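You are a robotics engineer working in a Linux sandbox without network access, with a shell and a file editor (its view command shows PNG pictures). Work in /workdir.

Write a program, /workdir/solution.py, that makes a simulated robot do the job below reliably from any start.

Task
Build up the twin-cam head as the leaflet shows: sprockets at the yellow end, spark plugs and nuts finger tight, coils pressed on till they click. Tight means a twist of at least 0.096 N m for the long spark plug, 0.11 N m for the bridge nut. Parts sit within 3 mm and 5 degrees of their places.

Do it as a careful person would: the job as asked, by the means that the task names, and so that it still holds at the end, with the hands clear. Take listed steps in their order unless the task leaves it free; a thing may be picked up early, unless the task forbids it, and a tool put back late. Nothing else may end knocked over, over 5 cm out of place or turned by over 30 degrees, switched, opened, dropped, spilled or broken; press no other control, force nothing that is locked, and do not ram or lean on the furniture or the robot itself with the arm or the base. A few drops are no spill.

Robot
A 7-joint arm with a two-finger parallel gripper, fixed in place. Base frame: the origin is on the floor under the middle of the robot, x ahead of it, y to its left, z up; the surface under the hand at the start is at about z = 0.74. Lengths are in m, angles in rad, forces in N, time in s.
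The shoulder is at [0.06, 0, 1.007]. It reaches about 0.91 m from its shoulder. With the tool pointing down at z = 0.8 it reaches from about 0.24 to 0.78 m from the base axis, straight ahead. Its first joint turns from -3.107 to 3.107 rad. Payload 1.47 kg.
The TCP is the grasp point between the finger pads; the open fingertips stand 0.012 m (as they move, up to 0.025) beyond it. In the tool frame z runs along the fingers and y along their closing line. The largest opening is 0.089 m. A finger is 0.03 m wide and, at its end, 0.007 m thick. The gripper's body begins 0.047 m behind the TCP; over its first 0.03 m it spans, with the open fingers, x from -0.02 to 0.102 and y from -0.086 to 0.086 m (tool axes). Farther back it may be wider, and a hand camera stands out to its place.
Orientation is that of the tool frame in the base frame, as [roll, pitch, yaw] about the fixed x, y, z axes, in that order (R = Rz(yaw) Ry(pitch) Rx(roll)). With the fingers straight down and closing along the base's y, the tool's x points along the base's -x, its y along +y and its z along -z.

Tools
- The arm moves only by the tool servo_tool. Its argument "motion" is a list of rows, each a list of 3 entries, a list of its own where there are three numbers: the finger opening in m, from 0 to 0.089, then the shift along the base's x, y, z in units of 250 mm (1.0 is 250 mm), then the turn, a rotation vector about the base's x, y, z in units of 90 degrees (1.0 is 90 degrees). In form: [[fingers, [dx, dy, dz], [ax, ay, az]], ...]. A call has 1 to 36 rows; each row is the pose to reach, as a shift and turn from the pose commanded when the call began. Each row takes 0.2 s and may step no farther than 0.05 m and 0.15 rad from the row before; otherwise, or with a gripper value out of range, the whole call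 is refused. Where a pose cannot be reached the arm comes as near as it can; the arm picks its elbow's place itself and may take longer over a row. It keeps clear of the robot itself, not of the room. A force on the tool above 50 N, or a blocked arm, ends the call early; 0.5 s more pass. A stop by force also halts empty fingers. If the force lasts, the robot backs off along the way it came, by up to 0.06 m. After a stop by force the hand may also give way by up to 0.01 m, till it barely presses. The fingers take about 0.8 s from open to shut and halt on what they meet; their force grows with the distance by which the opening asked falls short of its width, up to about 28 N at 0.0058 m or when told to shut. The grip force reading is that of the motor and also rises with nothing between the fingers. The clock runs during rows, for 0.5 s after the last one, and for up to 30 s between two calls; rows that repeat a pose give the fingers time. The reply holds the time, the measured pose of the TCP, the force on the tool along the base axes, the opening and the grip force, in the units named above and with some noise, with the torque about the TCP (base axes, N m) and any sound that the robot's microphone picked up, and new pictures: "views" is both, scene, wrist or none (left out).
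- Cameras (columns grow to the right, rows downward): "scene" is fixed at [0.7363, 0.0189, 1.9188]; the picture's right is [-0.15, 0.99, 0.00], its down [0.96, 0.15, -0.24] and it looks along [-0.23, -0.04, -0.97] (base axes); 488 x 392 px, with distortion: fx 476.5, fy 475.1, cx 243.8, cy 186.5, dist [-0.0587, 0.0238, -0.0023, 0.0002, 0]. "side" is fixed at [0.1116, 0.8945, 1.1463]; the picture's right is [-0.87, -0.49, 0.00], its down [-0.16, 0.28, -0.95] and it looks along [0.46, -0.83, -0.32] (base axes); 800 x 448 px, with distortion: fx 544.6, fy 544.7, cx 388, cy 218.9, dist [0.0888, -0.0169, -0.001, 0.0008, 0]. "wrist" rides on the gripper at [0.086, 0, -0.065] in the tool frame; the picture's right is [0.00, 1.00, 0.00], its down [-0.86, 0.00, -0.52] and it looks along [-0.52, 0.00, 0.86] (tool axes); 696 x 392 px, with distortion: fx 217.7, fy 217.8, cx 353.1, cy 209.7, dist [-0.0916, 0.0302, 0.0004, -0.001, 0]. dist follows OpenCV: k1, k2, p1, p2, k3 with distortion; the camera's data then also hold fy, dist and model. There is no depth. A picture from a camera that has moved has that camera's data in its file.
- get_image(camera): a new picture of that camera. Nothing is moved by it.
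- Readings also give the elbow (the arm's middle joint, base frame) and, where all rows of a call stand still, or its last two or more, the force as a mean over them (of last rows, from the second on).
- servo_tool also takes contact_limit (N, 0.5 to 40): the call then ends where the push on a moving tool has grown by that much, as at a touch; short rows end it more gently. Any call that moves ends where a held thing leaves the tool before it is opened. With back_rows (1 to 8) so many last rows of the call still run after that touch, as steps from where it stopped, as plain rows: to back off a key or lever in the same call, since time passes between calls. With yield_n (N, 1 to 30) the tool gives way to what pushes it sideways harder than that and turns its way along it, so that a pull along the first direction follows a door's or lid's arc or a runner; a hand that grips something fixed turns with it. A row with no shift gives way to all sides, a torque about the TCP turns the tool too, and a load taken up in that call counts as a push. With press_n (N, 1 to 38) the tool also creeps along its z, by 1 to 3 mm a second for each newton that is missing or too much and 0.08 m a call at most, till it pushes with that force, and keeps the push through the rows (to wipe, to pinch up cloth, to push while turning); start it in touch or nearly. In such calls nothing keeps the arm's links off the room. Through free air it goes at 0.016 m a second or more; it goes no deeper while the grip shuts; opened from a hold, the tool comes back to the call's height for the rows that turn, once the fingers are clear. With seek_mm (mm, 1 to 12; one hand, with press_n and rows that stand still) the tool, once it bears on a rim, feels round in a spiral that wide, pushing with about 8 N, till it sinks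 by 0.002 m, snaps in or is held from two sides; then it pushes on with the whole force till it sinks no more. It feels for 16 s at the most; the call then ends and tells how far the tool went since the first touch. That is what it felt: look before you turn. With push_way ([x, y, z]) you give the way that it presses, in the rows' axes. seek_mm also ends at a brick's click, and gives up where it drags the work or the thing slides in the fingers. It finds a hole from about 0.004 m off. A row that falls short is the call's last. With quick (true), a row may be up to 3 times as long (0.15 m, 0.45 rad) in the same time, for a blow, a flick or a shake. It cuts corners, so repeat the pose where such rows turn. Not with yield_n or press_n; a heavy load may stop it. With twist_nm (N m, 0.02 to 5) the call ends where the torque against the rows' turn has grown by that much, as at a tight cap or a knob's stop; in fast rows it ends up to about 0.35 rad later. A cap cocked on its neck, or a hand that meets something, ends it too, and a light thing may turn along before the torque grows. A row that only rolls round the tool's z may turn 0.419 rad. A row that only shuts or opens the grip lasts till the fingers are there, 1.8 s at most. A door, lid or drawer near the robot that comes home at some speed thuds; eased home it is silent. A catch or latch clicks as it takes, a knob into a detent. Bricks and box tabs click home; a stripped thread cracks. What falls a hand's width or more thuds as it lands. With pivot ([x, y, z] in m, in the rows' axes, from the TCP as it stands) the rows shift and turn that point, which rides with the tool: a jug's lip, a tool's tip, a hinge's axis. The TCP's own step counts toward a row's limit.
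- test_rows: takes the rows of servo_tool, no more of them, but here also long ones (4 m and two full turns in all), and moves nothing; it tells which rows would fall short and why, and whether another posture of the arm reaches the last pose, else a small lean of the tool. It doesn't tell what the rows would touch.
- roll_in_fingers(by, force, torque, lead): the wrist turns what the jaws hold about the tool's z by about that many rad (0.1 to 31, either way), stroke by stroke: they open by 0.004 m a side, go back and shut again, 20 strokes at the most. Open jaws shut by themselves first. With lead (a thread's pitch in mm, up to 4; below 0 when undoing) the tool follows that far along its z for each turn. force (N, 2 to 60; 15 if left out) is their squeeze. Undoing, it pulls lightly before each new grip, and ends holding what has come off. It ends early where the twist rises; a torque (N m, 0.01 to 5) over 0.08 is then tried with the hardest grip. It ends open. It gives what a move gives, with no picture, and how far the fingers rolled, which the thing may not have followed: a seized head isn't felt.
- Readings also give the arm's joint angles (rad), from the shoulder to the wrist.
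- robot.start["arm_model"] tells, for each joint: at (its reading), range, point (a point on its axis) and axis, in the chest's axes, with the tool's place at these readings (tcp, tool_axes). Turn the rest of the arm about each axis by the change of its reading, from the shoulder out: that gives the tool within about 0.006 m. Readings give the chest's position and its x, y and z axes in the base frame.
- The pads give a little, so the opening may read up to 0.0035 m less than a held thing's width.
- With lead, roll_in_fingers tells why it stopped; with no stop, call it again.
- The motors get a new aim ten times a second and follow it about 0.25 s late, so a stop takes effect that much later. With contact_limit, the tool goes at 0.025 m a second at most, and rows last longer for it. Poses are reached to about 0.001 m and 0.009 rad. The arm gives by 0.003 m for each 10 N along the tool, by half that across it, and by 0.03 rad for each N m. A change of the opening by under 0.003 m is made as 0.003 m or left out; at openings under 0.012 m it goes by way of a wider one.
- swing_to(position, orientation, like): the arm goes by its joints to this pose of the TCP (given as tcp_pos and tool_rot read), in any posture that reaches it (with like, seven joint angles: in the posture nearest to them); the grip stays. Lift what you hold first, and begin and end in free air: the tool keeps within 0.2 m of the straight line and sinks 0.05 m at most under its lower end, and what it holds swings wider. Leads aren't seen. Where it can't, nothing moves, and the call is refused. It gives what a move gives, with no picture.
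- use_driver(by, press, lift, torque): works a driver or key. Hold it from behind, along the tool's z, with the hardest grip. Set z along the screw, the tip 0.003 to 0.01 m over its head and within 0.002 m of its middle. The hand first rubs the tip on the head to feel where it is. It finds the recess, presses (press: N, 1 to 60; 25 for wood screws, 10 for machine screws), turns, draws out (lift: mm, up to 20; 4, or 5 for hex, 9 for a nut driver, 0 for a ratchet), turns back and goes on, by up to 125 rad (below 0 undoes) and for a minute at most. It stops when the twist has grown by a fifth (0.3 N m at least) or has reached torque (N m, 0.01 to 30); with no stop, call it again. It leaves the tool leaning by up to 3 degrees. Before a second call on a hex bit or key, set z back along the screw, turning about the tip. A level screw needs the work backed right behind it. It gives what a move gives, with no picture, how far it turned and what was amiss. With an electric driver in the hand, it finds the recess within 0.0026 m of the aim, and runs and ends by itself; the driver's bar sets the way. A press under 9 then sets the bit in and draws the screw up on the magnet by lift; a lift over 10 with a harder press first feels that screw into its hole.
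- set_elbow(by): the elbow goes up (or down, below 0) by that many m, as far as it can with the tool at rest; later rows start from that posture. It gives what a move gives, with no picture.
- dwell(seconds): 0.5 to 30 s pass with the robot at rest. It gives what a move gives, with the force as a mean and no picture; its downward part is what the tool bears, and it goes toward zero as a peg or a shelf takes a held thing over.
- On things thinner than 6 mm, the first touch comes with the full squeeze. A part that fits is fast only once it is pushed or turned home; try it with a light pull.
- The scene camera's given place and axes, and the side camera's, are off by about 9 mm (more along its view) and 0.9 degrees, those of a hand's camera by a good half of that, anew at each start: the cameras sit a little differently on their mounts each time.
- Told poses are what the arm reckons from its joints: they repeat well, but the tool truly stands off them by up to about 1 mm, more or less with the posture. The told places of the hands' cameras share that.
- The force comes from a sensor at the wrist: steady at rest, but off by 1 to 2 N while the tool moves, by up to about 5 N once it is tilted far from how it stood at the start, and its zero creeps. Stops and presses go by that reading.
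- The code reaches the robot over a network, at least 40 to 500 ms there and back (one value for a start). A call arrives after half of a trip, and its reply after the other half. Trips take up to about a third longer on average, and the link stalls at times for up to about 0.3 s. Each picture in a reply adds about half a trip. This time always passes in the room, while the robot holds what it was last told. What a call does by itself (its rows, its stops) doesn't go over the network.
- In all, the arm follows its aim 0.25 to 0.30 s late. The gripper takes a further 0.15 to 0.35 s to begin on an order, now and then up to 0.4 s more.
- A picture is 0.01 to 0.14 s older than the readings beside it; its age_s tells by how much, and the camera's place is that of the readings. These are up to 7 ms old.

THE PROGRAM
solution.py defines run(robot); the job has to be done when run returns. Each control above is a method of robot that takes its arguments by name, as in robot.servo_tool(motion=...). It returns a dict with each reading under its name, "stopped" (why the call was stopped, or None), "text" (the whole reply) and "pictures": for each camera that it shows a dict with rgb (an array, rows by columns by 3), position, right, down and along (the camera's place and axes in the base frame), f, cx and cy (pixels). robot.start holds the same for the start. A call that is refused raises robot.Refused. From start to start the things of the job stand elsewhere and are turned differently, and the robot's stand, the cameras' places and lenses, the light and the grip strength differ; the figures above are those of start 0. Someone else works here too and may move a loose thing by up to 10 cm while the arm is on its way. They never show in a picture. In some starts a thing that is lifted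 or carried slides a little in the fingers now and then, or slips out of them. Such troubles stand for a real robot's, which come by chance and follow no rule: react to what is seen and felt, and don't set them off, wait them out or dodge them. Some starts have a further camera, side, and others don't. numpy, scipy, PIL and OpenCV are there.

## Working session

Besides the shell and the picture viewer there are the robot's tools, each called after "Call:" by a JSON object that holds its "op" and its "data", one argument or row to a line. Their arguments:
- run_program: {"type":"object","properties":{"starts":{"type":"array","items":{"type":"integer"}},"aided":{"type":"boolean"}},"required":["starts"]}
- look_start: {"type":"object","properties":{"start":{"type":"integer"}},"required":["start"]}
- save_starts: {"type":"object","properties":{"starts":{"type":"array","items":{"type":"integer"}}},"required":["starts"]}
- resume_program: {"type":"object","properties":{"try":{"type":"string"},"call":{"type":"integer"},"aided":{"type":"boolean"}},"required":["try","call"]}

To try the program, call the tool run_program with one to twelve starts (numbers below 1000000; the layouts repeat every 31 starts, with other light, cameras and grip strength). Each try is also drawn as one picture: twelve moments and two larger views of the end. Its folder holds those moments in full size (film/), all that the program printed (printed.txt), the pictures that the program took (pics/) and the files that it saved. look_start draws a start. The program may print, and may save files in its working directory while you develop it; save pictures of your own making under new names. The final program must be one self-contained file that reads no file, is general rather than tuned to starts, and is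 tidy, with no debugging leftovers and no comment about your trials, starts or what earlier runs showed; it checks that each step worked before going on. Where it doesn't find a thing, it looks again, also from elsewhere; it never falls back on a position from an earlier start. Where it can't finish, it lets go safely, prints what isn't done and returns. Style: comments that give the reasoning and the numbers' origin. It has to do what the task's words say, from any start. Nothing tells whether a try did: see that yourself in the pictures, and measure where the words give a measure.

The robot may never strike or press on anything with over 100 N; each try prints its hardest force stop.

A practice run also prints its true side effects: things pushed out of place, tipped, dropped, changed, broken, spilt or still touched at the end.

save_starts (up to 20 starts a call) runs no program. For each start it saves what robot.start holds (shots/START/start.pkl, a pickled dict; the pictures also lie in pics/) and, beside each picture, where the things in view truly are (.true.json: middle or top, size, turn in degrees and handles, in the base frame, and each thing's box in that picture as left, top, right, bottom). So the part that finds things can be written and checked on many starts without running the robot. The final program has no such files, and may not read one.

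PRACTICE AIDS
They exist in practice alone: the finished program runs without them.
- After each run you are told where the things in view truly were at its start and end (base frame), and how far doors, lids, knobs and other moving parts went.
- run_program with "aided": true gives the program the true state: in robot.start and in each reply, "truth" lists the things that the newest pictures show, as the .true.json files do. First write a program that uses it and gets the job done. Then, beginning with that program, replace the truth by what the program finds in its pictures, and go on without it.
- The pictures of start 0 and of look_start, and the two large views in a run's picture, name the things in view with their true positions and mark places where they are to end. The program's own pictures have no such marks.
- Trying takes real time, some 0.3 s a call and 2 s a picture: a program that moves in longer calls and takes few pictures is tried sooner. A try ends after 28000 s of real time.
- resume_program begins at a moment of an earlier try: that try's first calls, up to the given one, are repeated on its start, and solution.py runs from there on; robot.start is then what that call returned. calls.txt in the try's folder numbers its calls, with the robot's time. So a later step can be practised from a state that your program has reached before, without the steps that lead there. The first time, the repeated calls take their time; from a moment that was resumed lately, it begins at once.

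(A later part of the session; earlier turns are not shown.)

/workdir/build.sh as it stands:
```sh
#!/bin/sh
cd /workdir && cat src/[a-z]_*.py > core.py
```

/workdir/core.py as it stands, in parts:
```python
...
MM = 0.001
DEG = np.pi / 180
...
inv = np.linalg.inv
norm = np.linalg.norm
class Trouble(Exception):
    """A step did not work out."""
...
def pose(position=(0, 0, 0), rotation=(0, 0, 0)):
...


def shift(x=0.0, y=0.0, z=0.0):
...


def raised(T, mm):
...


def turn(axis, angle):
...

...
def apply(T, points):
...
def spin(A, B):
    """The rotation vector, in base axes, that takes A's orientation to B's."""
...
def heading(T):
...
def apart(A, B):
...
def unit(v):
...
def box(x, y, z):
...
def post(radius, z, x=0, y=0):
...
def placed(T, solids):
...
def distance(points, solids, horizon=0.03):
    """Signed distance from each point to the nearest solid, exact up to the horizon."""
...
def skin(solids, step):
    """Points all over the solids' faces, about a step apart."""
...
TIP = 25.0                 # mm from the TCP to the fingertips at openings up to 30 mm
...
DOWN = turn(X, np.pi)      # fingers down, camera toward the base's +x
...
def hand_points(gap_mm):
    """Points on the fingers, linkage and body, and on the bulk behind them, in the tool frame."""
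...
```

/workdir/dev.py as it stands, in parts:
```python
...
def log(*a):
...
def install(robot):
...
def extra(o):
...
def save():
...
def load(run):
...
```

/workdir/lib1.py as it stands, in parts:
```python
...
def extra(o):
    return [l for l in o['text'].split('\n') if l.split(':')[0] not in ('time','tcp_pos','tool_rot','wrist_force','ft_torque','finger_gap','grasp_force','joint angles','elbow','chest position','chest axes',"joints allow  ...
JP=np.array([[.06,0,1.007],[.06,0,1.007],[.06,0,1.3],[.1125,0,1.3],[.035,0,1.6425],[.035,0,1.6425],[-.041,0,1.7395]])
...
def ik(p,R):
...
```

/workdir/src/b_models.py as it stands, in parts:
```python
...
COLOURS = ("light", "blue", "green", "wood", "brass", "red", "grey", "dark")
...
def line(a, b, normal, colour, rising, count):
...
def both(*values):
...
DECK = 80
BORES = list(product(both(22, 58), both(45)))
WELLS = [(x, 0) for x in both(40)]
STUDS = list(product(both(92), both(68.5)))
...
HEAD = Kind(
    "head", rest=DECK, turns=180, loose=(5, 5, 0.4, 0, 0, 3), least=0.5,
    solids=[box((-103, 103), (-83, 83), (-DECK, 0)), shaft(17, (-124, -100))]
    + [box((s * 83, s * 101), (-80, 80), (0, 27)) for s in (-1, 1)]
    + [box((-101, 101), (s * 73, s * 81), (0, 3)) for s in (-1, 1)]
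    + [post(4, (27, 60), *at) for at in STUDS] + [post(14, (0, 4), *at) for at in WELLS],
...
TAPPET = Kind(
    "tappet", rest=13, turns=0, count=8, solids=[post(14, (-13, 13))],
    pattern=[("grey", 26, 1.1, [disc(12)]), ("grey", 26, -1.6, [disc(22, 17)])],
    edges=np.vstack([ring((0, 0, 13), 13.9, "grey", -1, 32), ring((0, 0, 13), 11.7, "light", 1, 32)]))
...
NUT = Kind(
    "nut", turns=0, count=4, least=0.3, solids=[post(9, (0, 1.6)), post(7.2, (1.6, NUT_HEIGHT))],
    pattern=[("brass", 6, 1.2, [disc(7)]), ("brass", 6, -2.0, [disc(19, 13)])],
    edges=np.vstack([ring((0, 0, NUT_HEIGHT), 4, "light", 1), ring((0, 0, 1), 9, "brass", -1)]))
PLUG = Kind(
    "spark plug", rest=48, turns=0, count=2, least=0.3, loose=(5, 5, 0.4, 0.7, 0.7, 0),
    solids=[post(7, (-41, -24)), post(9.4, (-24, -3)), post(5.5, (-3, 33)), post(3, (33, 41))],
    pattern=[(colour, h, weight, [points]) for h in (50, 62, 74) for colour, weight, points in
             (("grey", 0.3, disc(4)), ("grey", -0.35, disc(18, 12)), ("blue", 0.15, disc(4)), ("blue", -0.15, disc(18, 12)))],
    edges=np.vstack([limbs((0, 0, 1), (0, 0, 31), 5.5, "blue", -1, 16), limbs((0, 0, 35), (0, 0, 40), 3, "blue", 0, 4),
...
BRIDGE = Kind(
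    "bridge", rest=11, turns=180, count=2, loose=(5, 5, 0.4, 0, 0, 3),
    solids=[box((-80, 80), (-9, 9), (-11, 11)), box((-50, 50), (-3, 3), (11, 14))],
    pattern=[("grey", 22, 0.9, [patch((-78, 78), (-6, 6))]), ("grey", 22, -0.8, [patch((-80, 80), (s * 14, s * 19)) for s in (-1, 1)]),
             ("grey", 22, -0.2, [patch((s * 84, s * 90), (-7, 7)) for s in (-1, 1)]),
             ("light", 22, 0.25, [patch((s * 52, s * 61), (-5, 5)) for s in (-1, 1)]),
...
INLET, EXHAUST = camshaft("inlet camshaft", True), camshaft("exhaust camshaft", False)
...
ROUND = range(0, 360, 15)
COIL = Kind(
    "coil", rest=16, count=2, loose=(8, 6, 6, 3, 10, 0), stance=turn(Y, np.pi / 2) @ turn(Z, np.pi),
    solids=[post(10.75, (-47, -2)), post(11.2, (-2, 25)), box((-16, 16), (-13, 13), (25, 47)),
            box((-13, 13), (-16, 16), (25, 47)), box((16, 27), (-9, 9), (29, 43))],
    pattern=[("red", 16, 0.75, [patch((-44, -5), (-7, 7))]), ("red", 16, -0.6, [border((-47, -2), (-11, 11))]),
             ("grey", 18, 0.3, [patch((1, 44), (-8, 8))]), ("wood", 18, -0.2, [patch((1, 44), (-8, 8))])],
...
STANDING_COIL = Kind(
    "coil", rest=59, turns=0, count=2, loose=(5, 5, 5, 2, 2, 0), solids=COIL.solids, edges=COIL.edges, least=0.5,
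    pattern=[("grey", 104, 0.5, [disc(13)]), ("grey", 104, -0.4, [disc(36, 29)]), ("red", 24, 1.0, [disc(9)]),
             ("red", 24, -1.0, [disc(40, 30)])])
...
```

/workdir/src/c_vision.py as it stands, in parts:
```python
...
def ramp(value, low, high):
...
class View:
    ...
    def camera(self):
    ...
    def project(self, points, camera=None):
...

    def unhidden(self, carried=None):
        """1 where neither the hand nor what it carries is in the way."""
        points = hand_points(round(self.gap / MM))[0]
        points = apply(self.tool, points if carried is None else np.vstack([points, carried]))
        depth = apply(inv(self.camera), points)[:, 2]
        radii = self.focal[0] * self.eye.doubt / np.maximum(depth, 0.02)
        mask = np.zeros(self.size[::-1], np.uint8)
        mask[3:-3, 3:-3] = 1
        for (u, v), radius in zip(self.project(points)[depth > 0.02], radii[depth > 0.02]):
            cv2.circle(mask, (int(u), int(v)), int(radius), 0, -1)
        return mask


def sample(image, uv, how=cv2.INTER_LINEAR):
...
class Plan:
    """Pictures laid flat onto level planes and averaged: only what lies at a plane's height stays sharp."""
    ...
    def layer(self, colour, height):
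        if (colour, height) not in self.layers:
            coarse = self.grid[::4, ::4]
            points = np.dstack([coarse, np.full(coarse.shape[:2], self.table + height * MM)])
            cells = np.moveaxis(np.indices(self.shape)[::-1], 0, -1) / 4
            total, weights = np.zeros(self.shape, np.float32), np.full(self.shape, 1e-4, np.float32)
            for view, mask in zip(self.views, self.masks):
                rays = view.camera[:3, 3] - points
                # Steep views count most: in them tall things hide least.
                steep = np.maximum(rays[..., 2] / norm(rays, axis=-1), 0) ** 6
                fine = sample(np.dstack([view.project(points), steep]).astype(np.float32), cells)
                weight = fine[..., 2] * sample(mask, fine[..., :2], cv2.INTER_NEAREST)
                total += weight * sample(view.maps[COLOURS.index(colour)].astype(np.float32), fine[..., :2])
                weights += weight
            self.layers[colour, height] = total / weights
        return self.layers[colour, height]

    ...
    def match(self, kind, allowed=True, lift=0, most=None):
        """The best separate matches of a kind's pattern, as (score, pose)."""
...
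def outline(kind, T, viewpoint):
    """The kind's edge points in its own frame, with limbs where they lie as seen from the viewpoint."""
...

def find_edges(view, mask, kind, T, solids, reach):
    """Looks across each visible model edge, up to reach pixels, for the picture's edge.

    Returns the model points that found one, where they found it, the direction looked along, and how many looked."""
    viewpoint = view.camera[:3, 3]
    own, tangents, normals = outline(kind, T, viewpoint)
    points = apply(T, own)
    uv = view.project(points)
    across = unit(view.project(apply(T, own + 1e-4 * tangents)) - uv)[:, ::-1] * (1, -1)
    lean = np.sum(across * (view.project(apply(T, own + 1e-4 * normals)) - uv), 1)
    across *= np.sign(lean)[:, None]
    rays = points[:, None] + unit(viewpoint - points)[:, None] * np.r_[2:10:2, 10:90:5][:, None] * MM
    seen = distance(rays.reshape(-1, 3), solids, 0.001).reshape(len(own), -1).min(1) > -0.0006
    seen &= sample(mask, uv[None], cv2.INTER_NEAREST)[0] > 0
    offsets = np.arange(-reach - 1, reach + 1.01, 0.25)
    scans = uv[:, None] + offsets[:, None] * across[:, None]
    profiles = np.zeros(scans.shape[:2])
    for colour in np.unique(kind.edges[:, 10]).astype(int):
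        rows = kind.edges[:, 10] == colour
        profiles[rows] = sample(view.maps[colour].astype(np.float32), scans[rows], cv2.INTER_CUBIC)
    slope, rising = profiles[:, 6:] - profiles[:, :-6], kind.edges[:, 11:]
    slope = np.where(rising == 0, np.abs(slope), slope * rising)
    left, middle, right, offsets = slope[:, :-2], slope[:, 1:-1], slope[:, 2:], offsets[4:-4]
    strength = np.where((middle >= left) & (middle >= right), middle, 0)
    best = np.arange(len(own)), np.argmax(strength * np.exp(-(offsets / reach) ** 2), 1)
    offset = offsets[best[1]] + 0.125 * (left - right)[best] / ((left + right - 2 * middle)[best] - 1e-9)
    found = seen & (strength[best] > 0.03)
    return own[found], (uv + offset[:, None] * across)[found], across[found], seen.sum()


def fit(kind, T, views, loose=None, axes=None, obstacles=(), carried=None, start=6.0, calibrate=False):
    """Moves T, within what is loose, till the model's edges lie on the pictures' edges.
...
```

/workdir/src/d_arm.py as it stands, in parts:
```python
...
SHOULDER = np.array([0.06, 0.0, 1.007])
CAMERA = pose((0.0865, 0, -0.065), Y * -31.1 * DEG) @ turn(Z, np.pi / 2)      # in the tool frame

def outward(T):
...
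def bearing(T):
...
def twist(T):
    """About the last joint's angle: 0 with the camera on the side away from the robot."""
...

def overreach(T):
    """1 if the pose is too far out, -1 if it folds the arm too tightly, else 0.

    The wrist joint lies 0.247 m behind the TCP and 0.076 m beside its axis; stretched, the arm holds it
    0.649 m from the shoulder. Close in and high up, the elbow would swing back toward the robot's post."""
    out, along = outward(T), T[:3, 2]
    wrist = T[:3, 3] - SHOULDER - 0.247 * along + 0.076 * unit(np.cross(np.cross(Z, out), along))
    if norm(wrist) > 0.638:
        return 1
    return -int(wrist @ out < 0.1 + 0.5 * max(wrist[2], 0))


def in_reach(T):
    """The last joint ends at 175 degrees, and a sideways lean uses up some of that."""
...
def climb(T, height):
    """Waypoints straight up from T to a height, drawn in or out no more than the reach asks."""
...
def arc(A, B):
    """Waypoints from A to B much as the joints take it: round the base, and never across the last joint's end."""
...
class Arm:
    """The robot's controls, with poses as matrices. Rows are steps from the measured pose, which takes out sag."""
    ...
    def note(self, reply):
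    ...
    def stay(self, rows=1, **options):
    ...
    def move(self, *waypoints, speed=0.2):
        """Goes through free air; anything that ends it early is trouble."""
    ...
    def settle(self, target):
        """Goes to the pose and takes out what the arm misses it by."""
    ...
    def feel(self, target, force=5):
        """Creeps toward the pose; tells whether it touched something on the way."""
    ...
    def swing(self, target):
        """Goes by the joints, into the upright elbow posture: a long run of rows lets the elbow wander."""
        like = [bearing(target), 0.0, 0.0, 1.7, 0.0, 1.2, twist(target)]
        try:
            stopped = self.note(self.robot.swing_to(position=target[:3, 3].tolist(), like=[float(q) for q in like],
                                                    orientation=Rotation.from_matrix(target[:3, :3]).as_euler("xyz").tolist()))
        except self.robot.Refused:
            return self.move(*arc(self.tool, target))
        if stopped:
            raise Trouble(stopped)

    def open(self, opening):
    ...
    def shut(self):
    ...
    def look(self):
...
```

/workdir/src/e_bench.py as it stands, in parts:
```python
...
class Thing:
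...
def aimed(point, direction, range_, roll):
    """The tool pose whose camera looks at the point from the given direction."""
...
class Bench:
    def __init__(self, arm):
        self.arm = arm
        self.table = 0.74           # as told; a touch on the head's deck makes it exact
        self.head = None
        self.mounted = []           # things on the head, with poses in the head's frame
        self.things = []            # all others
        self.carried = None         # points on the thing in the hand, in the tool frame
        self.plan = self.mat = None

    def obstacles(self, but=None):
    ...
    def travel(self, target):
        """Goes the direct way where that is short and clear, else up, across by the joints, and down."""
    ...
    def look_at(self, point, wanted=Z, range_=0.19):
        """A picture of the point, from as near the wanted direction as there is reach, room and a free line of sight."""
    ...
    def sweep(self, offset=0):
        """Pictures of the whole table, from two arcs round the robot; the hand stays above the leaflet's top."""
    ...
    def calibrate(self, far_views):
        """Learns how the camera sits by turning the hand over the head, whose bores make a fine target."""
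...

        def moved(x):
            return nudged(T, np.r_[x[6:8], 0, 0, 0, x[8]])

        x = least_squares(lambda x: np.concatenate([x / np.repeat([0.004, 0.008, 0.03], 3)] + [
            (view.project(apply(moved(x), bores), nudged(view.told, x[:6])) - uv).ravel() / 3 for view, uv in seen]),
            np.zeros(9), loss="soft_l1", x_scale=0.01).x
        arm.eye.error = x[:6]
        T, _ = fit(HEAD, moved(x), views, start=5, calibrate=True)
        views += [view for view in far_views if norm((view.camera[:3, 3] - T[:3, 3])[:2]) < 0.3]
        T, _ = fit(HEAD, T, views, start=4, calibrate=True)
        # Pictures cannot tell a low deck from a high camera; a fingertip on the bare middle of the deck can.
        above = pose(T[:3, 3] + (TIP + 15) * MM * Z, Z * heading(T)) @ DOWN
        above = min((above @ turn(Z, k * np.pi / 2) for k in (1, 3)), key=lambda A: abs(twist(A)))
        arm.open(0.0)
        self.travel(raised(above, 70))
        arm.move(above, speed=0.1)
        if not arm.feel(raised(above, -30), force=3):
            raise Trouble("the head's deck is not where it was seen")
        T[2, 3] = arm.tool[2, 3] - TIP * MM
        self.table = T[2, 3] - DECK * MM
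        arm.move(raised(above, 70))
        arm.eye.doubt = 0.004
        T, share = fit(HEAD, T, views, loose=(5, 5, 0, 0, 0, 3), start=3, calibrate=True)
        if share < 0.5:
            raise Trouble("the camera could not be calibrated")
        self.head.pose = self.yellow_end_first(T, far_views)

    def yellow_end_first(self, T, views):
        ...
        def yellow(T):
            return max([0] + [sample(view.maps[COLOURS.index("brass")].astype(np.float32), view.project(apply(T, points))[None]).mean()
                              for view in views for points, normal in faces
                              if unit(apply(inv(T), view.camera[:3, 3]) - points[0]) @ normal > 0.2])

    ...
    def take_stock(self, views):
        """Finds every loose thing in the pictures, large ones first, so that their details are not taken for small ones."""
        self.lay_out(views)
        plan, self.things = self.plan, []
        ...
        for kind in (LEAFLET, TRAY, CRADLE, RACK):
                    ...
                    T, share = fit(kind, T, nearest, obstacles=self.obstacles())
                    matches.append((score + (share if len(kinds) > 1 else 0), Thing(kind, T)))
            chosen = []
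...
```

View /workdir/v/a.png

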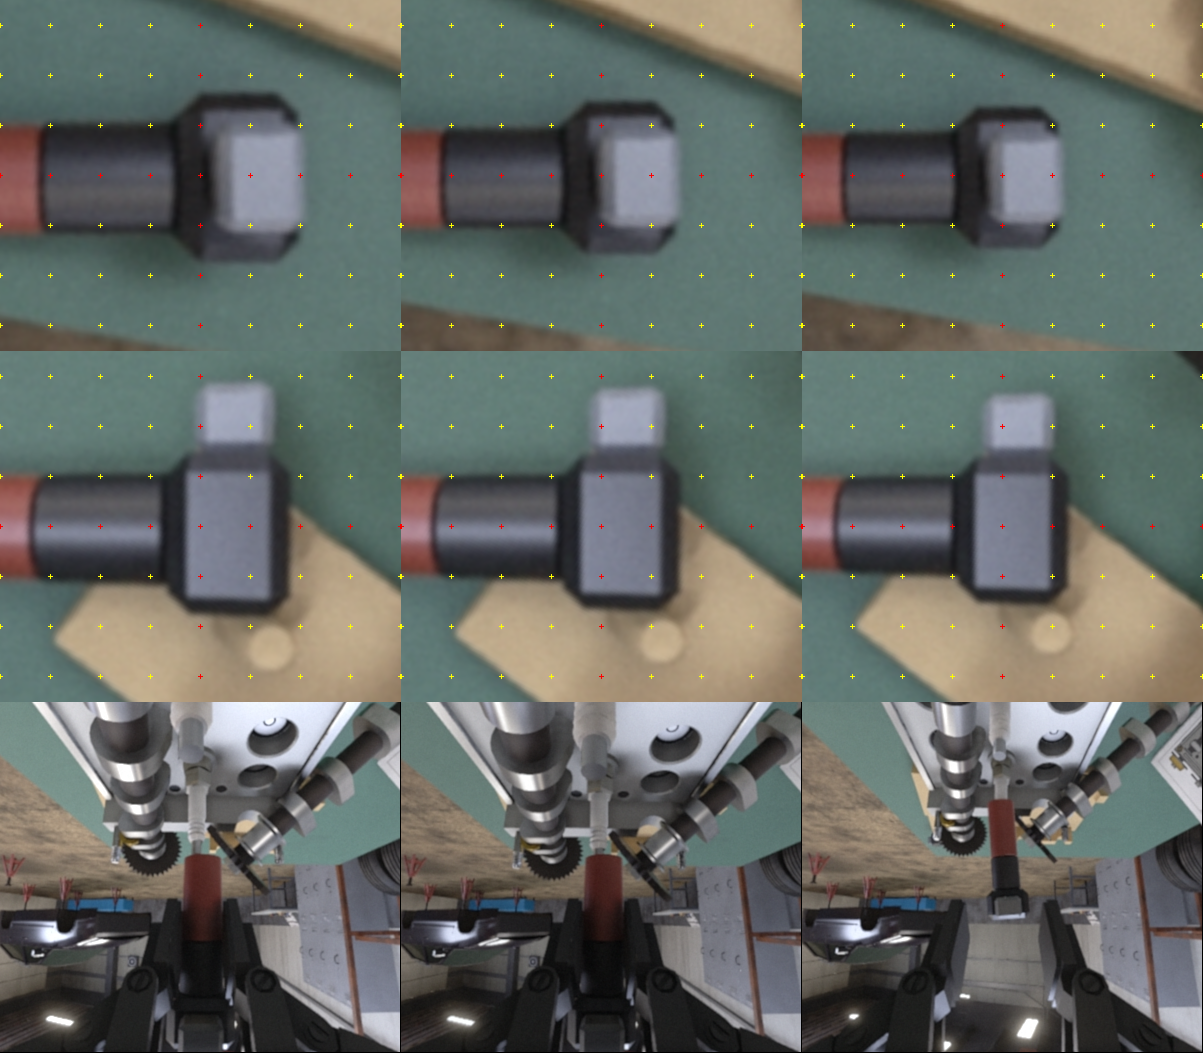

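```bash
cd /workdir/src && python3 - <<'EOF'
s=open('d_arm.py').read()
s=s.replace('''def overreach(T):
    """1 if the pose is too far out, -1 if it folds the arm too tightly, else 0.

    The wrist joint lies 0.247 m behind the TCP and 0.076 m beside its axis; stretched, the arm holds it
    0.649 m from the shoulder. Close in and high up, the elbow would swing back toward the robot's post."""
    out, along = outward(T), T[:3, 2]
    wrist = T[:3, 3] - SHOULDER - 0.247 * along + 0.076 * unit(np.cross(np.cross(Z, out), along))
    if norm(wrist) > 0.638:
        return 1
    return -int(wrist @ out < 0.1 + 0.5 * max(wrist[2], 0))
''','''def wrist(T):
    """From the shoulder to the wrist joint, which lies 0.247 m behind the TCP and 0.076 m beside its axis."""
    return T[:3, 3] - SHOULDER - 0.247 * T[:3, 2] + 0.076 * unit(np.cross(np.cross(Z, outward(T)), T[:3, 2]))


def overreach(T):
    """1 if the pose is too far out, -1 if the elbow would fold back toward the post behind the robot, else 0."""
    span = wrist(T)
    if norm(span) > UPPER_ARM + FOREARM - 0.011:
        return 1
    return -int(span @ outward(T) < 0.1 + 0.5 * max(span[2], 0))


def posture(T):
    """Joint angles with the elbow straight above the line from shoulder to wrist (law of cosines)."""
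    span, out = wrist(T), outward(T)
    length, slope = norm(span), np.arctan2(span @ out, span[2])
    at_shoulder, at_wrist = (np.arccos(np.clip((a * a + length ** 2 - b * b) / (2 * a * length), -1, 1))
                             for a, b in ((UPPER_ARM, FOREARM), (FOREARM, UPPER_ARM)))
    second, fourth = slope - at_shoulder - 0.177, at_shoulder + at_wrist + 0.4      # both links are cranked
    sixth = np.arctan2(T[:3, 2] @ out, T[2, 2]) % (2 * np.pi) - second - fourth
    return [float(q) for q in (np.arctan2(span[1], span[0]), second, 0, fourth, 0, sixth, twist(T))]
''')
s=s.replace('''CAMERA = pose''','''UPPER_ARM, FOREARM = 0.298, 0.351
CAMERA = pose''')
s=s.replace('''        like = [bearing(target), 0.0, 0.0, 1.7, 0.0, 1.2, twist(target)]
''','').replace("like=[float(q) for q in like],","like=posture(target),")
open('d_arm.py','w').write(s)

s=open('e_bench.py').read()
a=s.index("        T, _ = fit(HEAD, moved(x), views, start=5"); b=s.index("        if share < 0.5:\n            raise Trouble(\"the camera could")
s=s[:a]+'''        T, _ = fit(HEAD, moved(x), views, start=5, calibrate=True)
        # With upright fingers a high camera looks just like a low deck; pictures with a leaning hand tell them apart.
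        for roll in (-1.6, 0, 1.6):
            self.travel(aimed(T[:3, 3], Z, 0.22, roll))
            views.append(arm.look())
        views += [view for view in far_views if norm((view.camera[:3, 3] - T[:3, 3])[:2]) < 0.3]
        arm.eye.doubt = 0.004
        T, share = fit(HEAD, T, views, loose=(5, 5, 10, 0, 0, 3), start=4, calibrate=True)
        self.table = T[2, 3] - DECK * MM
'''+s[b:]
s=s.replace("# as told; a touch on the head's deck makes it exact","# as told, till the head's deck has been measured")
s=s.replace('''                    matches.append((score + (share if len(kinds) > 1 else 0), Thing(kind, T)))''','''                    if kind.name == "coil":
                        T, score = turned_to_connector(T, nearest), score + share
                    matches.append((score, Thing(kind, T)))''')
open('e_bench.py','w').write(s)

s=open('b_models.py').read()
s=s.replace("box((16, 27), (-9, 9), (29, 43))]","box((16, 28), (-10, 10), (30, 44))]")
open('b_models.py','w').write(s)

s=open('c_vision.py').read()
s=s.replace('''def find_edges(''','''def in_sight(view, mask, points, solids):
    """Which points are in the picture, with neither the mask nor a solid before them."""
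    rays = points[:, None] + unit(view.camera[:3, 3] - points)[:, None] * np.r_[2:10:2, 10:90:5][:, None] * MM
    free = distance(rays.reshape(-1, 3), solids, 0.001).reshape(len(points), -1).min(1) > -0.0006
    return free & (sample(mask, view.project(points)[None], cv2.INTER_NEAREST)[0] > 0)


def find_edges(''')
a=s.index("    rays = points[:, None] + unit(viewpoint - points)"); b=s.index("    offsets = np.arange(-reach")
s=s[:a]+"    seen = in_sight(view, mask, points, solids)\n"+s[b:]
s=s.replace('''    viewpoint = view.camera[:3, 3]
    own, tangents, normals = outline(kind, T, viewpoint)''','''    own, tangents, normals = outline(kind, T, view.camera[:3, 3])''')
s=s.replace('''    def unhidden(self''','''    def colour(self, name, uv, how=cv2.INTER_LINEAR):
        return sample(self.maps[COLOURS.index(name)].astype(np.float32), uv, how)

    def unhidden(self''')
s=s.replace("sample(view.maps[COLOURS.index(colour)].astype(np.float32), fine[..., :2])","view.colour(colour, fine[..., :2])")
s=s.replace("sample(view.maps[colour].astype(np.float32), scans[rows], cv2.INTER_CUBIC)","view.colour(COLOURS[colour], scans[rows], cv2.INTER_CUBIC)")
s+='''

def turned_to_connector(T, views):
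    """A coil's pose, turned about its axis so that the grey connector and the black sides of its head match best."""
    connector = skin([box((19, 27), (-8, 8), (31, 43))], 0.004)
    side = skin([box((16, 16), (-10, 10), (31, 43))], 0.004)
    sides = np.vstack([apply(turn(Z, k * np.pi / 2), side) for k in (1, 2, 3)])
    masks = [view.unhidden() for view in views]

    def score(T):
        total = 0
        for view, mask in zip(views, masks):
            for points, solids, sign in ((connector, COIL.solids[:-1], -1), (sides, COIL.solids, 1)):
                points = apply(T, points)
                uv = view.project(points)[None]
                black = ramp(-view.colour("light", uv), -0.42, -0.27)
                fits = view.colour("grey", uv) * (1 - black) if sign < 0 else black
                total += np.mean((fits - 0.5) * in_sight(view, mask, points, placed(T, solids)))
        return total

    return max((T @ turn(Z, angle * DEG) for angle in range(0, 360, 10)), key=score)
'''
open('c_vision.py','w').write(s)
s=open('e_bench.py').read()
s=s.replace('''sample(view.maps[COLOURS.index("brass")].astype(np.float32), view.project(apply(T, points))[None]).mean()''','''view.colour("brass", view.project(apply(T, points))[None]).mean()''')
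open('e_bench.py','w').write(s)
EOF
cat > f_job.py <<'EOF'


# ---------------------------------------------------------------- grips

@dataclass
class Grip:
    tool: np.ndarray        # in the thing's frame
    width: float            # mm between the pads
    spare: float            # mm by which the fingers stand wider on their way down
    cost: float
    mounts: bool            # fit to mount the thing with; the others only serve to move it to a handier place


def is_upright(T):
    return T[2, 2] > 0.85


def grips_for(thing):
    """The ways to hold a thing. Leaning the hand reaches farther or clears a neighbour, and so costs a little."""
    def family(point, width, yaws, pitches=(0,), rolls=(0,), depth=0, spare=9, cost=0.0, mounts=True, frame=pose()):
        return [Grip(frame @ shift(*point) @ turn(Z, yaw * DEG) @ DOWN @ turn(X, roll * DEG) @ shift(z=depth)
                     @ turn(Y, pitch * DEG) @ shift(z=-TIP), width, spare,
                     cost + abs(pitch - pitches[0]) / 30 + abs(roll) / 20, mounts)
                for yaw, pitch, roll in product(yaws, pitches, rolls)]

    kind, ends = thing.kind, (0, 180)
    if kind is TAPPET:          # 12 mm of it stay above the deck
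        return family((0, 0, 3.5), 28, ROUND) + family((0, 0, 1), 28, ROUND, (15, -15, 30, -30, 45), mounts=False)
    if kind is PLUG:            # by the ceramic
        return family((0, 0, 1), 11, ROUND, spare=12) + family((0, 0, 6), 11, ROUND, (15, -15, 30, -30), spare=12, cost=2)
    if kind is NUT:             # above the flange
        return (family((0, 0, 5), 13, ROUND, spare=11) + family((0, 0, 6), 13, ROUND, (15, -15), spare=11, mounts=False)
                + [Grip(grip.tool @ shift(x=-7 * s), 13, 11, 1, False) for s in (-1, 1)
                   for grip in family((0, 0, 5.5), 13, ROUND, (30 * s,))])
    if kind is BRIDGE:
        return ([grip for x in (0, -20, 20) for grip in family((x, 0, -1), 18, ends, (0, 15, -15, 30), cost=abs(x) / 30)]
                + [grip for x in (0, -25, 25, -45, 45) for grip in
                   family((x, 0, 1), 18, ends, (0, 15, -15, 30, -30), (0, 8, -8, 15, -15), cost=abs(x) / 30, mounts=False)])
    if kind in (INLET, EXHAUST):        # by the shaft between the middle lobes, where the fingers just fit
        level = turn(Y, -np.arcsin(-thing.pose[2, 0]))
        return (family((0, 0, 0), 18.4, ends, rolls=(0, 10, -10), depth=8, spare=34)
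                + family((0, 0, 0), 18.4, ends, rolls=(0, 10, -10, 20, -20, 30, -30, 40, -40), depth=6, spare=30, mounts=False)
                + family((0, 0, 0), 18.4, ends, rolls=(0, 15, -15, 30, -30), depth=6, spare=30, cost=1, mounts=False, frame=level))
    if is_upright(thing.pose):          # a standing coil: by the flats of its head
        return family((0, 0, 29), 32, ends, (0, 15, -15, 30, -30), spare=12)
    # A lying coil is taken with the hand leaning over its head, so that the hand leans as much once it stands.
    along = thing.pose[:3, 2]
    level = pose(thing.pose[:3, 3])
    level[:3, :3] = np.c_[along, unit(np.cross(Z, along)), np.cross(along, unit(np.cross(Z, along)))]
    frame, rolls = inv(thing.pose) @ level, (0, 15, -15, 30, -30)
    return ([grip for x in (-20, -14, -27) for grip in
             family((x, 0, 0), 21.5, (180,), (45, 38, 52), rolls, depth=-1, spare=12, cost=abs(x + 20) / 20, frame=frame)]
            + [grip for x in (5, -10, -25) for grip in
               family((x, 0, 0), 22, ends, (0, 20, -20, 40), rolls, depth=4, spare=12, cost=abs(x - 5) / 30, mounts=False, frame=frame)])


@dataclass
class Seat:
    """A place on the head. turns are the yaws that are as good as any other; entry is how far (mm) the thing
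    sinks from the first touch it can make; release is by how many mm the fingers open to leave it."""
    kind: Kind
    pose: np.ndarray
    turns: tuple
    entry: float
    release: float


# Heights over the deck follow from the sizes: the plug as it stands on its thread, the nut on the stud's tip,
# the coil as it hangs loose on the plug.
SEATS = ([Seat(PLUG, shift(*at, 33), ROUND, 38, 8) for at in WELLS]
         + [Seat(TAPPET, shift(*at, -1), ROUND, 14, 7) for at in BORES]
         + [Seat(INLET, shift(0, -45, 27), (0,), 14, 8), Seat(EXHAUST, shift(0, 45, 27), (0,), 14, 8)]
         + [Seat(BRIDGE, shift(x, 0, 38.5) @ turn(Z, np.pi / 2), (0, 180), 33, 6) for x in both(92)]
         + [Seat(NUT, shift(*at, 57.4), ROUND, 3, 8) for at in STUDS]
         + [Seat(COIL, shift(*at, 96) @ turn(Z, -np.pi / 2), ROUND, 20, 12) for at in WELLS])


# ---------------------------------------------------------------- the job

class Builder(Bench):
    def __init__(self, arm):
        super().__init__(arm)
        self.held = self.grip = None

    def room(self, tool, gap, solids, back=0):
        """The hand's least distance from the solids, at the pose and back along its axis, and how crowded it is."""
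        points = apply(tool, np.vstack(hand_points(round(gap))))
        if points[:, 2].min() < self.table + 0.001:
            return -1, 0
        points = np.vstack([points - tool[:3, 2] * mm * MM for mm in np.linspace(0, back, 1 + back // 20)])
        gaps = distance(points[points[:, 2] < self.table + 0.3], solids, 0.012)
        return gaps.min(), np.sqrt(np.sum((1 - gaps / 0.012) ** 4)) / 4

    def ranked(self, options, solids, least, back=0):
        """Of (cost, tool pose, gap in mm, anything), those in reach that leave room: the handiest first."""
        queue = [(cost + 0.15 * abs(twist(tool)), i, False) for i, (cost, tool, _, _) in enumerate(options)
                 if in_reach(tool) and in_reach(raised(tool, 40)) and in_reach(tool @ shift(z=-60))]
        heapq.heapify(queue)
        while queue:
            cost, i, is_checked = heapq.heappop(queue)
            if is_checked:
                yield options[i]
                continue
            gap, crowding = self.room(*options[i][1:3], solids, back)
            if gap >= least * MM:
                heapq.heappush(queue, (cost + crowding, i, True))

    def picks(self, thing, mounts):
        options = [(grip.cost, thing.pose @ grip.tool, grip.width + grip.spare, grip)
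                   for grip in grips_for(thing) if grip.mounts == mounts or grip.mounts and not mounts]
        return (option[3] for option in self.ranked(options, self.obstacles(thing) + thing.solids, 1.0, back=60))

    def way_onto(self, seat, grip):
        """The best of the seat's equal poses for a thing held in this grip, in the head's frame."""
        poses = [seat.pose @ turn(Z, angle * DEG) for angle in seat.turns]
        options = [(0, self.head.pose @ T @ grip.tool, grip.width + seat.release, T) for T in poses]
        options = [option for option in options if in_reach(raised(option[1], seat.entry + 12))]
        return next((option[3] for option in self.ranked(options, self.obstacles(), -2.5, back=40)), None)

    def mounting_grip(self, thing, seat):
        return next((grip for grip in self.picks(thing, True) if self.way_onto(seat, grip) is not None), None)

    def spare_places(self, thing):
        """Poses in which the thing could lie on the open mat, well within reach and clear of all else."""
        kind = thing.kind
        solids = self.obstacles(thing)
        rest = shift(z=kind.rest)
        if kind in (INLET, EXHAUST):        # on the sprocket's rim and the far journal
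            rest = shift(z=23.5) @ turn(Y, -6 * DEG)
        elif kind.name == "coil":           # on its head and the boot's end, the same side up as now
            rest = shift(z=14) @ turn(Y, 87 * DEG) @ turn(Z, np.pi - np.arctan2(thing.pose[2, 1], thing.pose[2, 0]))
        points = skin(kind.solids, 0.012)
        inside = cv2.distanceTransform(self.mat.astype(np.uint8), cv2.DIST_L2, 3) * Plan.CELL
        spots = [pose((SHOULDER * (1, 1, 0)) + self.table * Z, Z * angle * DEG) @ shift(x=radius)
                 for radius in range(340, 661, 40) for angle in range(-64, 65, 4)]
        for spot in sorted(spots, key=lambda T: apart(T, thing.pose) + 2 * abs(apart(T, pose(SHOULDER)) - 0.58)):
            for yaw in (180, 135, -135, 90, -90, 0)[:6 if kind.turns else 1]:
                T = spot @ turn(Z, yaw * DEG) @ rest
                at = apply(T, points)
                cells = ((at[:, :2] - self.plan.low) / Plan.CELL).astype(int)
                if inside[tuple(cells.T)].min() > 0.05 and distance(at, solids, 0.05).min() >= 0.04:
                    yield T

    def way_aside(self, thing, grip, seat=None):
        """Where a thing in this grip can be put down, if need be so that it can then be taken to the seat."""
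        solids = self.obstacles(thing)
        for _, T in zip(range(40), self.spare_places(thing)):
            for goal in [T @ turn(Z, a * DEG) for a in ((0,) if thing.kind.turns else ROUND)]:
                tool = goal @ grip.tool
                if (thing.kind.turns or abs(twist(tool) - twist(thing.pose @ grip.tool)) < 0.5) and any(
                        self.ranked([(0, tool, grip.width + grip.spare, None)], solids, 8, back=60)):
                    if seat is None or self.mounting_grip(Thing(thing.kind, goal), seat):
                        return goal
                    break
        return None

    def look_closely(self, thing):
        """Finds the thing anew, as somebody may have moved it, and returns the close pictures."""
        kind, point = thing.kind, thing.pose[:3, 3]
        views = [self.look_at(point, range_=0.22 if kind in (INLET, EXHAUST) else 0.18)]
        lift = (thing.pose[2, 3] - self.table) / MM - kind.rest
        plan = Plan(views, self.table, point[:2] - 0.2, point[:2] + 0.2)
        near = norm(plan.grid - point[:2], axis=-1) < 0.02
        if not plan.match(kind, near, round(lift), most=1):
            raise Trouble(f"the {kind.name} is no longer where it was")
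        if kind.loose[2] > 1:               # it may lie on something: look from both sides for its height and slope
            side = unit(np.cross(Z, thing.pose[:3, 0 if is_upright(thing.pose) else 2]))
            views += [self.look_at(point, Z + 0.6 * s * side, 0.2) for s in (-1, 1)]
        self.refit(thing, views, 8)
        return views

    def refit(self, thing, views, start):
        T, share = fit(thing.kind, thing.pose, views, axes=level_axes(thing), obstacles=self.obstacles(thing), start=start)
        if share < 0.4:
            raise Trouble(f"the {thing.kind.name} does not look as expected")
        thing.pose = turned_to_connector(T, views) if thing.kind.name == "coil" else T

    def take(self, thing, grip, views):
        arm = self.arm
        self.travel(thing.pose @ grip.tool @ shift(z=-60))
        arm.open((grip.width + grip.spare) * MM)
        view = arm.look()
        if fit(thing.kind, thing.pose, [view], axes=level_axes(thing), obstacles=self.obstacles(thing), start=3)[1] < 0.3:
            raise Trouble(f"the {thing.kind.name} has been moved")
        thing.pose = fit(thing.kind, thing.pose, views + [view], axes=level_axes(thing), obstacles=self.obstacles(thing), start=2)[0]
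        tool = thing.pose @ grip.tool
        arm.move(tool @ shift(z=-45), speed=0.1)
        if arm.feel(tool):
            raise Trouble(f"the fingers touched something beside the {thing.kind.name}")
        arm.settle(tool)
        arm.shut()
        if not -3 < arm.gap / MM - grip.width < 3:
            gap = arm.gap / MM
            arm.open((grip.width + grip.spare) * MM)
            raise Trouble(f"the fingers shut to {gap:.0f} mm on the {thing.kind.name}")
        self.things.remove(thing)
        self.held, self.grip = thing, grip
        self.carried = skin(placed(inv(grip.tool), thing.kind.solids), 0.005)
        arm.move(raised(arm.tool, 40), speed=0.1)

    def let_go(self, by):
        self.arm.open(self.arm.gap + by * MM)
        self.held = self.carried = None

    def back_off(self, by=70):
        self.arm.move(self.arm.tool @ shift(z=-30), climb(self.arm.tool @ shift(z=-30), self.arm.tool[2, 3] + by * MM)[-1], speed=0.12)

    def put_down(self, goal):
        arm, thing, grip = self.arm, self.held, self.grip
        self.travel(raised(goal @ grip.tool, 25))
        arm.feel(raised(goal @ grip.tool, -8), force=4)
        thing.pose = arm.tool @ inv(grip.tool)
        self.let_go(grip.spare)
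        self.things.append(thing)
        self.back_off()

    def fetch(self, seat):
        """Ends with a thing for the seat in the hand; one that lies badly is first moved to a handier place."""
        things = [thing for thing in self.things if thing.kind.name == seat.kind.name]
        if not things:
            raise Trouble(f"no {seat.kind.name} is in sight")
        things.sort(key=lambda thing: apart(thing.pose, pose(SHOULDER)))
        thing = next((thing for thing in things if self.mounting_grip(thing, seat)), None)
        if thing is None:
            thing = next((thing for thing in things if any(self.picks(thing, False))), things[0])
        for _ in range(3):
            views = self.look_closely(thing)
            grip = self.mounting_grip(thing, seat)
            if grip:
                return self.take(thing, grip, views)
            for _, grip in zip(range(6), self.picks(thing, False)):
                goal = self.way_aside(thing, grip, seat)
                if goal is not None:
                    self.take(thing, grip, views)
                    self.put_down(goal)
                    break
            else:
                break
        raise Trouble(f"there is no way to take the {thing.kind.name}")

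    def locate_head(self, views):
        T, share = fit(HEAD, self.head.pose, views, loose=(2, 2, 0.3, 0, 0, 1), obstacles=self.obstacles(), carried=self.carried, start=3)
        self.head.pose = T

    def check_grip(self, view):
        """Things may slide between the pads: along the fingers, across them, and round the closing line."""
        kind, tool = self.held.kind, self.arm.tool
        T, share = fit(kind, tool @ inv(self.grip.tool), [view], loose=(2, 0.5, 2, 0, 3, 0), axes=tool @ shift(z=TIP - 8), start=5)

    def insert(self, seat):
        """Lowers the held thing onto its seat by touch; where it stops on a rim, the hand feels round for the way in."""
        arm, grip = self.arm, self.grip
        T = self.way_onto(seat, grip)
        self.travel(climb(self.head.pose @ T @ grip.tool, (self.head.pose @ T @ grip.tool)[2, 3] + (seat.entry + 22) * MM)[-1])
        view = arm.look()
        self.locate_head([view])
        self.check_grip(view)
        goal = self.head.pose @ T @ grip.tool
        arm.settle(raised(goal, seat.entry + 4))
        arm.feel(raised(goal, -5))
        if arm.tool[2, 3] - goal[2, 3] > 0.002:
            arm.stay(2, press_n=8, seek_mm=4, push_way=[0, 0, -1])
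            arm.feel(raised(arm.tool, -5 - (arm.tool[2, 3] - goal[2, 3]) / MM))
        height = (arm.tool[2, 3] - goal[2, 3]) / MM
        if height > 2.5:
            arm.move(raised(goal, seat.entry + 20), speed=0.08)
            raise Trouble(f"the {seat.kind.name} stops {height:.0f} mm short of its seat")
        return T

    def screw(self, torque, expected):
        """Rolls the held plug or nut down its thread (both have a pitch of 1.25 mm) till the twist is reached."""
        arm = self.arm
        centre = arm.tool.copy()
        self.held = self.carried = None
        arm.holding = False
        end = raised(centre, -expected * 1.25 / (2 * np.pi))
        yaws = [a for a in np.arange(-140, 141, 4) * DEG]
        clear = np.array([self.room(end @ turn(Z, a - twist(end)), self.grip.width + 8, self.obstacles())[0] > -0.0005 for a in yaws])
        first, stroke = None, expected + 8
        if not clear.all():
            runs = np.flatnonzero(np.diff(np.r_[0, clear, 0])).reshape(-1, 2)
            low, high = max(runs, key=lambda run: run[1] - run[0] - abs(yaws[run[0]]) / 100)
            stroke = min(yaws[high - 1] - yaws[low], 2 * np.pi / 3)
            stroke = np.pi / 3 * (stroke // (np.pi / 3)) or stroke
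            first = (yaws[low] + yaws[high - 1] - stroke) / 2
        rolled = 0
        while rolled < 1.6 * expected:
            if first is not None:
                if rolled:
                    arm.move(pose(np.r_[centre[:2, 3], arm.tool[2, 3]]) @ pose(rotation=spin(pose(), centre)) @ turn(Z, first - twist(centre)))
                else:
                    arm.open((self.grip.width + 8) * MM)
                    arm.move(*arc(arm.tool, centre @ turn(Z, first - twist(centre))))
            stopped = arm.note(arm.robot.roll_in_fingers(by=float(min(stroke, 31)), lead=1.25, torque=torque))
            arm.opening = arm.gap
            rolled += float(arm.reply["fingers rolled"])
            if stopped and "torque" in stopped:
                return rolled
        raise Trouble("the thread does not come tight")

    def press_on(self, seat, T):
        """Takes the loose coil by its head, turns the connector to the inlet side and presses it home."""
        arm = self.arm
        coil = Thing(STANDING_COIL, self.head.pose @ T)
        point = apply(coil.pose, 0.03 * Z)
        views = [self.look_at(point, self.head.pose[:3, :3] @ way, 0.17) for way in ((0, -0.7, 1), (0.6, 0.5, 1), (-0.6, 0.5, 1))]
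        coil.pose = turned_to_connector(fit(COIL, coil.pose, views, loose=(2, 2, 10, 2, 2, 0), obstacles=self.obstacles(), start=8)[0], views)
        goal = self.head.pose @ seat.pose
        goal[2, 3] = coil.pose[2, 3]
        now = goal @ turn(Z, heading(coil.pose) - heading(goal))
        grip = min(grips_for(coil), key=lambda grip: 9 * grip.cost + max(abs(twist(P @ grip.tool)) for P in (now, goal)))
        self.travel(raised(now @ grip.tool, 45))
        arm.open((grip.width + 16) * MM)
        arm.look()
        if arm.feel(now @ grip.tool):
            raise Trouble("the fingers touched the coil's top")
        arm.shut()
        arm.move(*arc(arm.tool, goal @ grip.tool))
        arm.look()
        for force in (10, 20, 30, 38):
            arm.stay(10, press_n=force)
            arm.look()
        self.let_go(12)
        return inv(self.head.pose) @ arm.tool @ inv(grip.tool)

    def mount(self, seat):
        self.fetch(seat)
        T = self.insert(seat)
        kind = seat.kind
        if kind is PLUG:
            self.screw(0.15, 25.6)
            T = raised(T, -5)
        elif kind is NUT:
            self.screw(0.17, 37.5)
            T = raised(T, -7.9)
        else:
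            self.let_go(seat.release)
        self.back_off()
        if kind is COIL:
            self.mounted.append(Thing(kind, T))
            T = self.press_on(seat, T)
            self.mounted.pop()
            self.back_off()
        self.mounted.append(Thing(kind, T))
        view = self.arm.look()
        fit(kind, self.head.pose @ T, [view], loose=(0.3, 0.3, 3, 0, 0, 0), obstacles=self.obstacles(), start=4)

    def recover(self):
        if self.held and self.arm.holding:
            self.put_down(self.way_aside(self.held, self.grip))
        self.held = self.carried = None
        self.arm.move(*climb(self.arm.tool, self.table + 0.29))
        self.take_stock(self.sweep())


def level_axes(thing):
    """The frame in which a kind's looseness counts: for a lying coil, the one with x up whatever its roll."""
    if thing.kind is COIL:
        return thing.pose @ turn(Z, np.arctan2(thing.pose[2, 1], thing.pose[2, 0]))
    return thing.pose


def run(robot):
    builder = Builder(Arm(robot))
    views = builder.sweep()
    builder.calibrate(views)
    builder.take_stock(views)
    for seat in SEATS:
        for attempt in range(3):
            try:
                builder.mount(seat)
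                break
            except Trouble as trouble:
                print(f"{seat.kind.name}: {trouble}")
                builder.recover()
        else:
            return
EOF
cd .. && ./build.sh && cat >> dev.py <<'EOF'
def trace(cls,*names):
    for n in names:
        def wrapit(f,n=n):
            def g(self,*a,**k):
                t=time.time(); arm=getattr(self,'arm',self); lab=''
                if a and hasattr(a[0],'kind'): lab=a[0].kind.name+' '+str(np.round(a[0].pose[:3,3],4))
                if n=='take': T=a[0].pose@a[1].tool; lab+=f' z{np.round(T[:3,2],2)} twist {twist(T)/DEG:.0f} mounts {a[1].mounts}'
                if n in('mount','take','recover','put_down'): log('>>',n,lab,round(arm.reply['time']))
                try: r=f(self,*a,**k)
                except Trouble as e:
                    if n in('mount','recover'): log('!! TROUBLE',n,e)
                    raise
                if n=='take_stock':
                    for th in self.things: log('   ',th.kind.name,th.pose[:3,3],round(heading(th.pose@inv(th.kind.stance))/DEG))
                if n=='calibrate': log('eye',arm.eye.error,'table',round(self.table,4),'head',self.head.pose[:3,3],round(heading(self.head.pose)/DEG,2))
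                if n in('shut','insert','screw','stay') and (n!='stay' or 'press_n' in k): log('  ',n,k or '',arm.tool[:3,3],'gap',arm.gap,'F',arm.reply['wrist_force'],'T',arm.reply['ft_torque'],r if n=='screw' else '',extra(arm.reply))
                if n=='mount': log('   real',round(time.time()-t))
                return r
            return g
        setattr(cls,n,wrapit(getattr(cls,n)))
def main(robot):
    install(robot); trace(Builder,'mount','take','recover','put_down','take_stock','calibrate','insert','screw'); trace(Arm,'shut','stay')
    try: core.run(robot)
    finally: save()
EOF
cat > solution.py <<'EOF'
import sys
sys.path.insert(0,'/workdir')
import dev
def run(robot):
    dev.main(robot)
EOF
cat > t2.py <<'EOF'
from dev import *
import lib1
L,V,eye=load('013_start8')
class FakeArm: pass
a=FakeArm(); a.eye=eye; a.gap=.089; a.tool=V[0].tool
b=Builder(a); b.table=.7419; b.head=Thing(HEAD,L['head']); t=time.time(); b.take_stock([V[i] for i in range(10)]); print(time.time()-t)
for T in (V[0].tool,V[7].tool,V[10].tool): print(np.round(posture(T),3),lib1.ik(T[:3,3],T[:3,:3])[0])
for seat in SEATS:
    ths=[th for th in b.things if th.kind.name==seat.kind.name]; th=ths[0]; t=time.time()
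    g=b.mounting_grip(th,seat); s=''
    if not g:
        for g in b.picks(th,False):
            goal=b.way_aside(th,g,seat)
            if goal is not None: s=f'aside {goal[:3,3]}'; break
    if g is None: print(th.kind.name,'NONE'); 
    else:
        T=th.pose@g.tool; W=b.way_onto(seat,g) if not s else None
        print(th.kind.name,th.pose[:3,3],'z',np.round(T[:3,2],2),round(twist(T)/DEG),np.round(b.room(T,g.width+g.spare,b.obstacles()),4),s or (round(twist(b.head.pose@W@g.tool)/DEG),np.round(b.room(b.head.pose@W@g.tool,g.width+seat.release,b.obstacles()),4)),round(time.time()-t,1))
    b.things.remove(th); b.mounted.append(Thing(seat.kind,raised(seat.pose,{PLUG:-5,NUT:-8,COIL:-15}.get(seat.kind,0))))
EOF
python3 t2.py
```

```text
14.51248025894165
[ 0.975 -0.156  0.     2.188  0.     0.566 -0.005] [ 0.9779 -0.157  -0.001   2.1874  0.0068  0.5672 -0.011 ]
[-0.002 -0.446  0.     2.291  0.     0.996 -0.003] [-0.0012 -0.4467 -0.0001  2.2914  0.0004  0.997  -0.0034]
[-0.001  0.147  0.     1.914  0.     1.081 -2.354] [-0.0012  0.1459 -0.      1.914  -0.0005  1.0821 -2.354 ]
spark plug [ 0.3955 -0.1581  0.7899] z [-0. -0. -1.] 5 [0.0046 0.5666] (4, array([0.012, 0.   ])) 0.3
spark plug [ 0.4101 -0.2162  0.7898] z [-0.   -0.01 -1.  ] -2 [0.0046 0.5666] (-4, array([0.012, 0.   ])) 0.2
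tappet [0.3721 0.0333 0.7449] z [ 0. -0. -1.] 6 [0.0045 0.6425] (3, array([0.0032, 1.339 ])) 0.5
tappet [0.4042 0.1265 0.743 ] z [ 0. -0. -1.] -10 [0.0045 0.6422] (2, array([0.0032, 1.3384])) 0.6
tappet [0.4444 0.4331 0.7422] z [ 0. -0. -1.] 3 [0.0045 0.6423] (-3, array([0.001 , 1.5107])) 0.6
tappet [0.4396 0.3825 0.7427] z [ 0. -0. -1.] 0 [0.0045 0.6422] (-2, array([0.001 , 1.5101])) 0.7
tappet [0.7208 0.1238 0.7436] z [ 0.  0. -1.] -124 [0.0045 0.6516] (82, array([0.0002, 1.5813])) 0.6
tappet [0.7947 0.2585 0.7549] z [ 0.25  0.07 -0.97] 4 [0.0045 0.6828] aside [0.4213 0.4013 0.7549] 0.5
tappet [0.6798 0.4855 0.7549] z [ 0.35  0.35 -0.87] -6 [0.0045 0.6956] aside [0.4213 0.4013 0.7549] 0.5
tappet [0.334  0.2836 0.7456] z [ 0. -0. -1.] 1 [0.0045 0.6422] (69, array([0.0002, 1.5741])) 0.7
inlet camshaft [ 0.6    -0.3212  0.7716] z [-0. -0. -1.] 60 [0.004  0.5331] (90, array([0.0072, 0.1393])) 0.1
exhaust camshaft [ 0.6    -0.3212  0.7716] z [-0. -0. -1.] 60 [0.004  0.5325] (90, array([0.0072, 0.1393])) 0.1
bridge [0.442  0.2132 0.7425] z [ 0. -0. -1.] 28 [0.0045 1.0368] aside [0.4    0.     0.7529] 0.7
bridge [0.4708 0.292  0.7434] z [-0. -0. -1.] 38 [0.0045 1.0368] aside [0.484  0.265  0.7529] 0.5
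nut [0.4569 0.5033 0.7419] z [ 0. -0. -1.] 7 [0.0046 0.5224] (-3, array([0.0069, 0.1203])) 0.2
nut [0.5047 0.3793 0.7418] z [ 0. -0. -1.] -5 [0.0046 0.5224] (-6, array([0.0069, 0.1203])) 0.2
nut [0.3632 0.3475 0.7418] z [ 0. -0. -1.] 4 [0.0046 0.5224] (33, array([0.0057, 0.1603])) 0.2Traceback (most recent call last):
  File "/workdir/t2.py", line 9, in <module>
    ths=[th for th in b.things if th.kind.name==seat.kind.name]; th=ths[0]; t=time.time()
                                                                    ~~~^^^
IndexError: list index out of range
```

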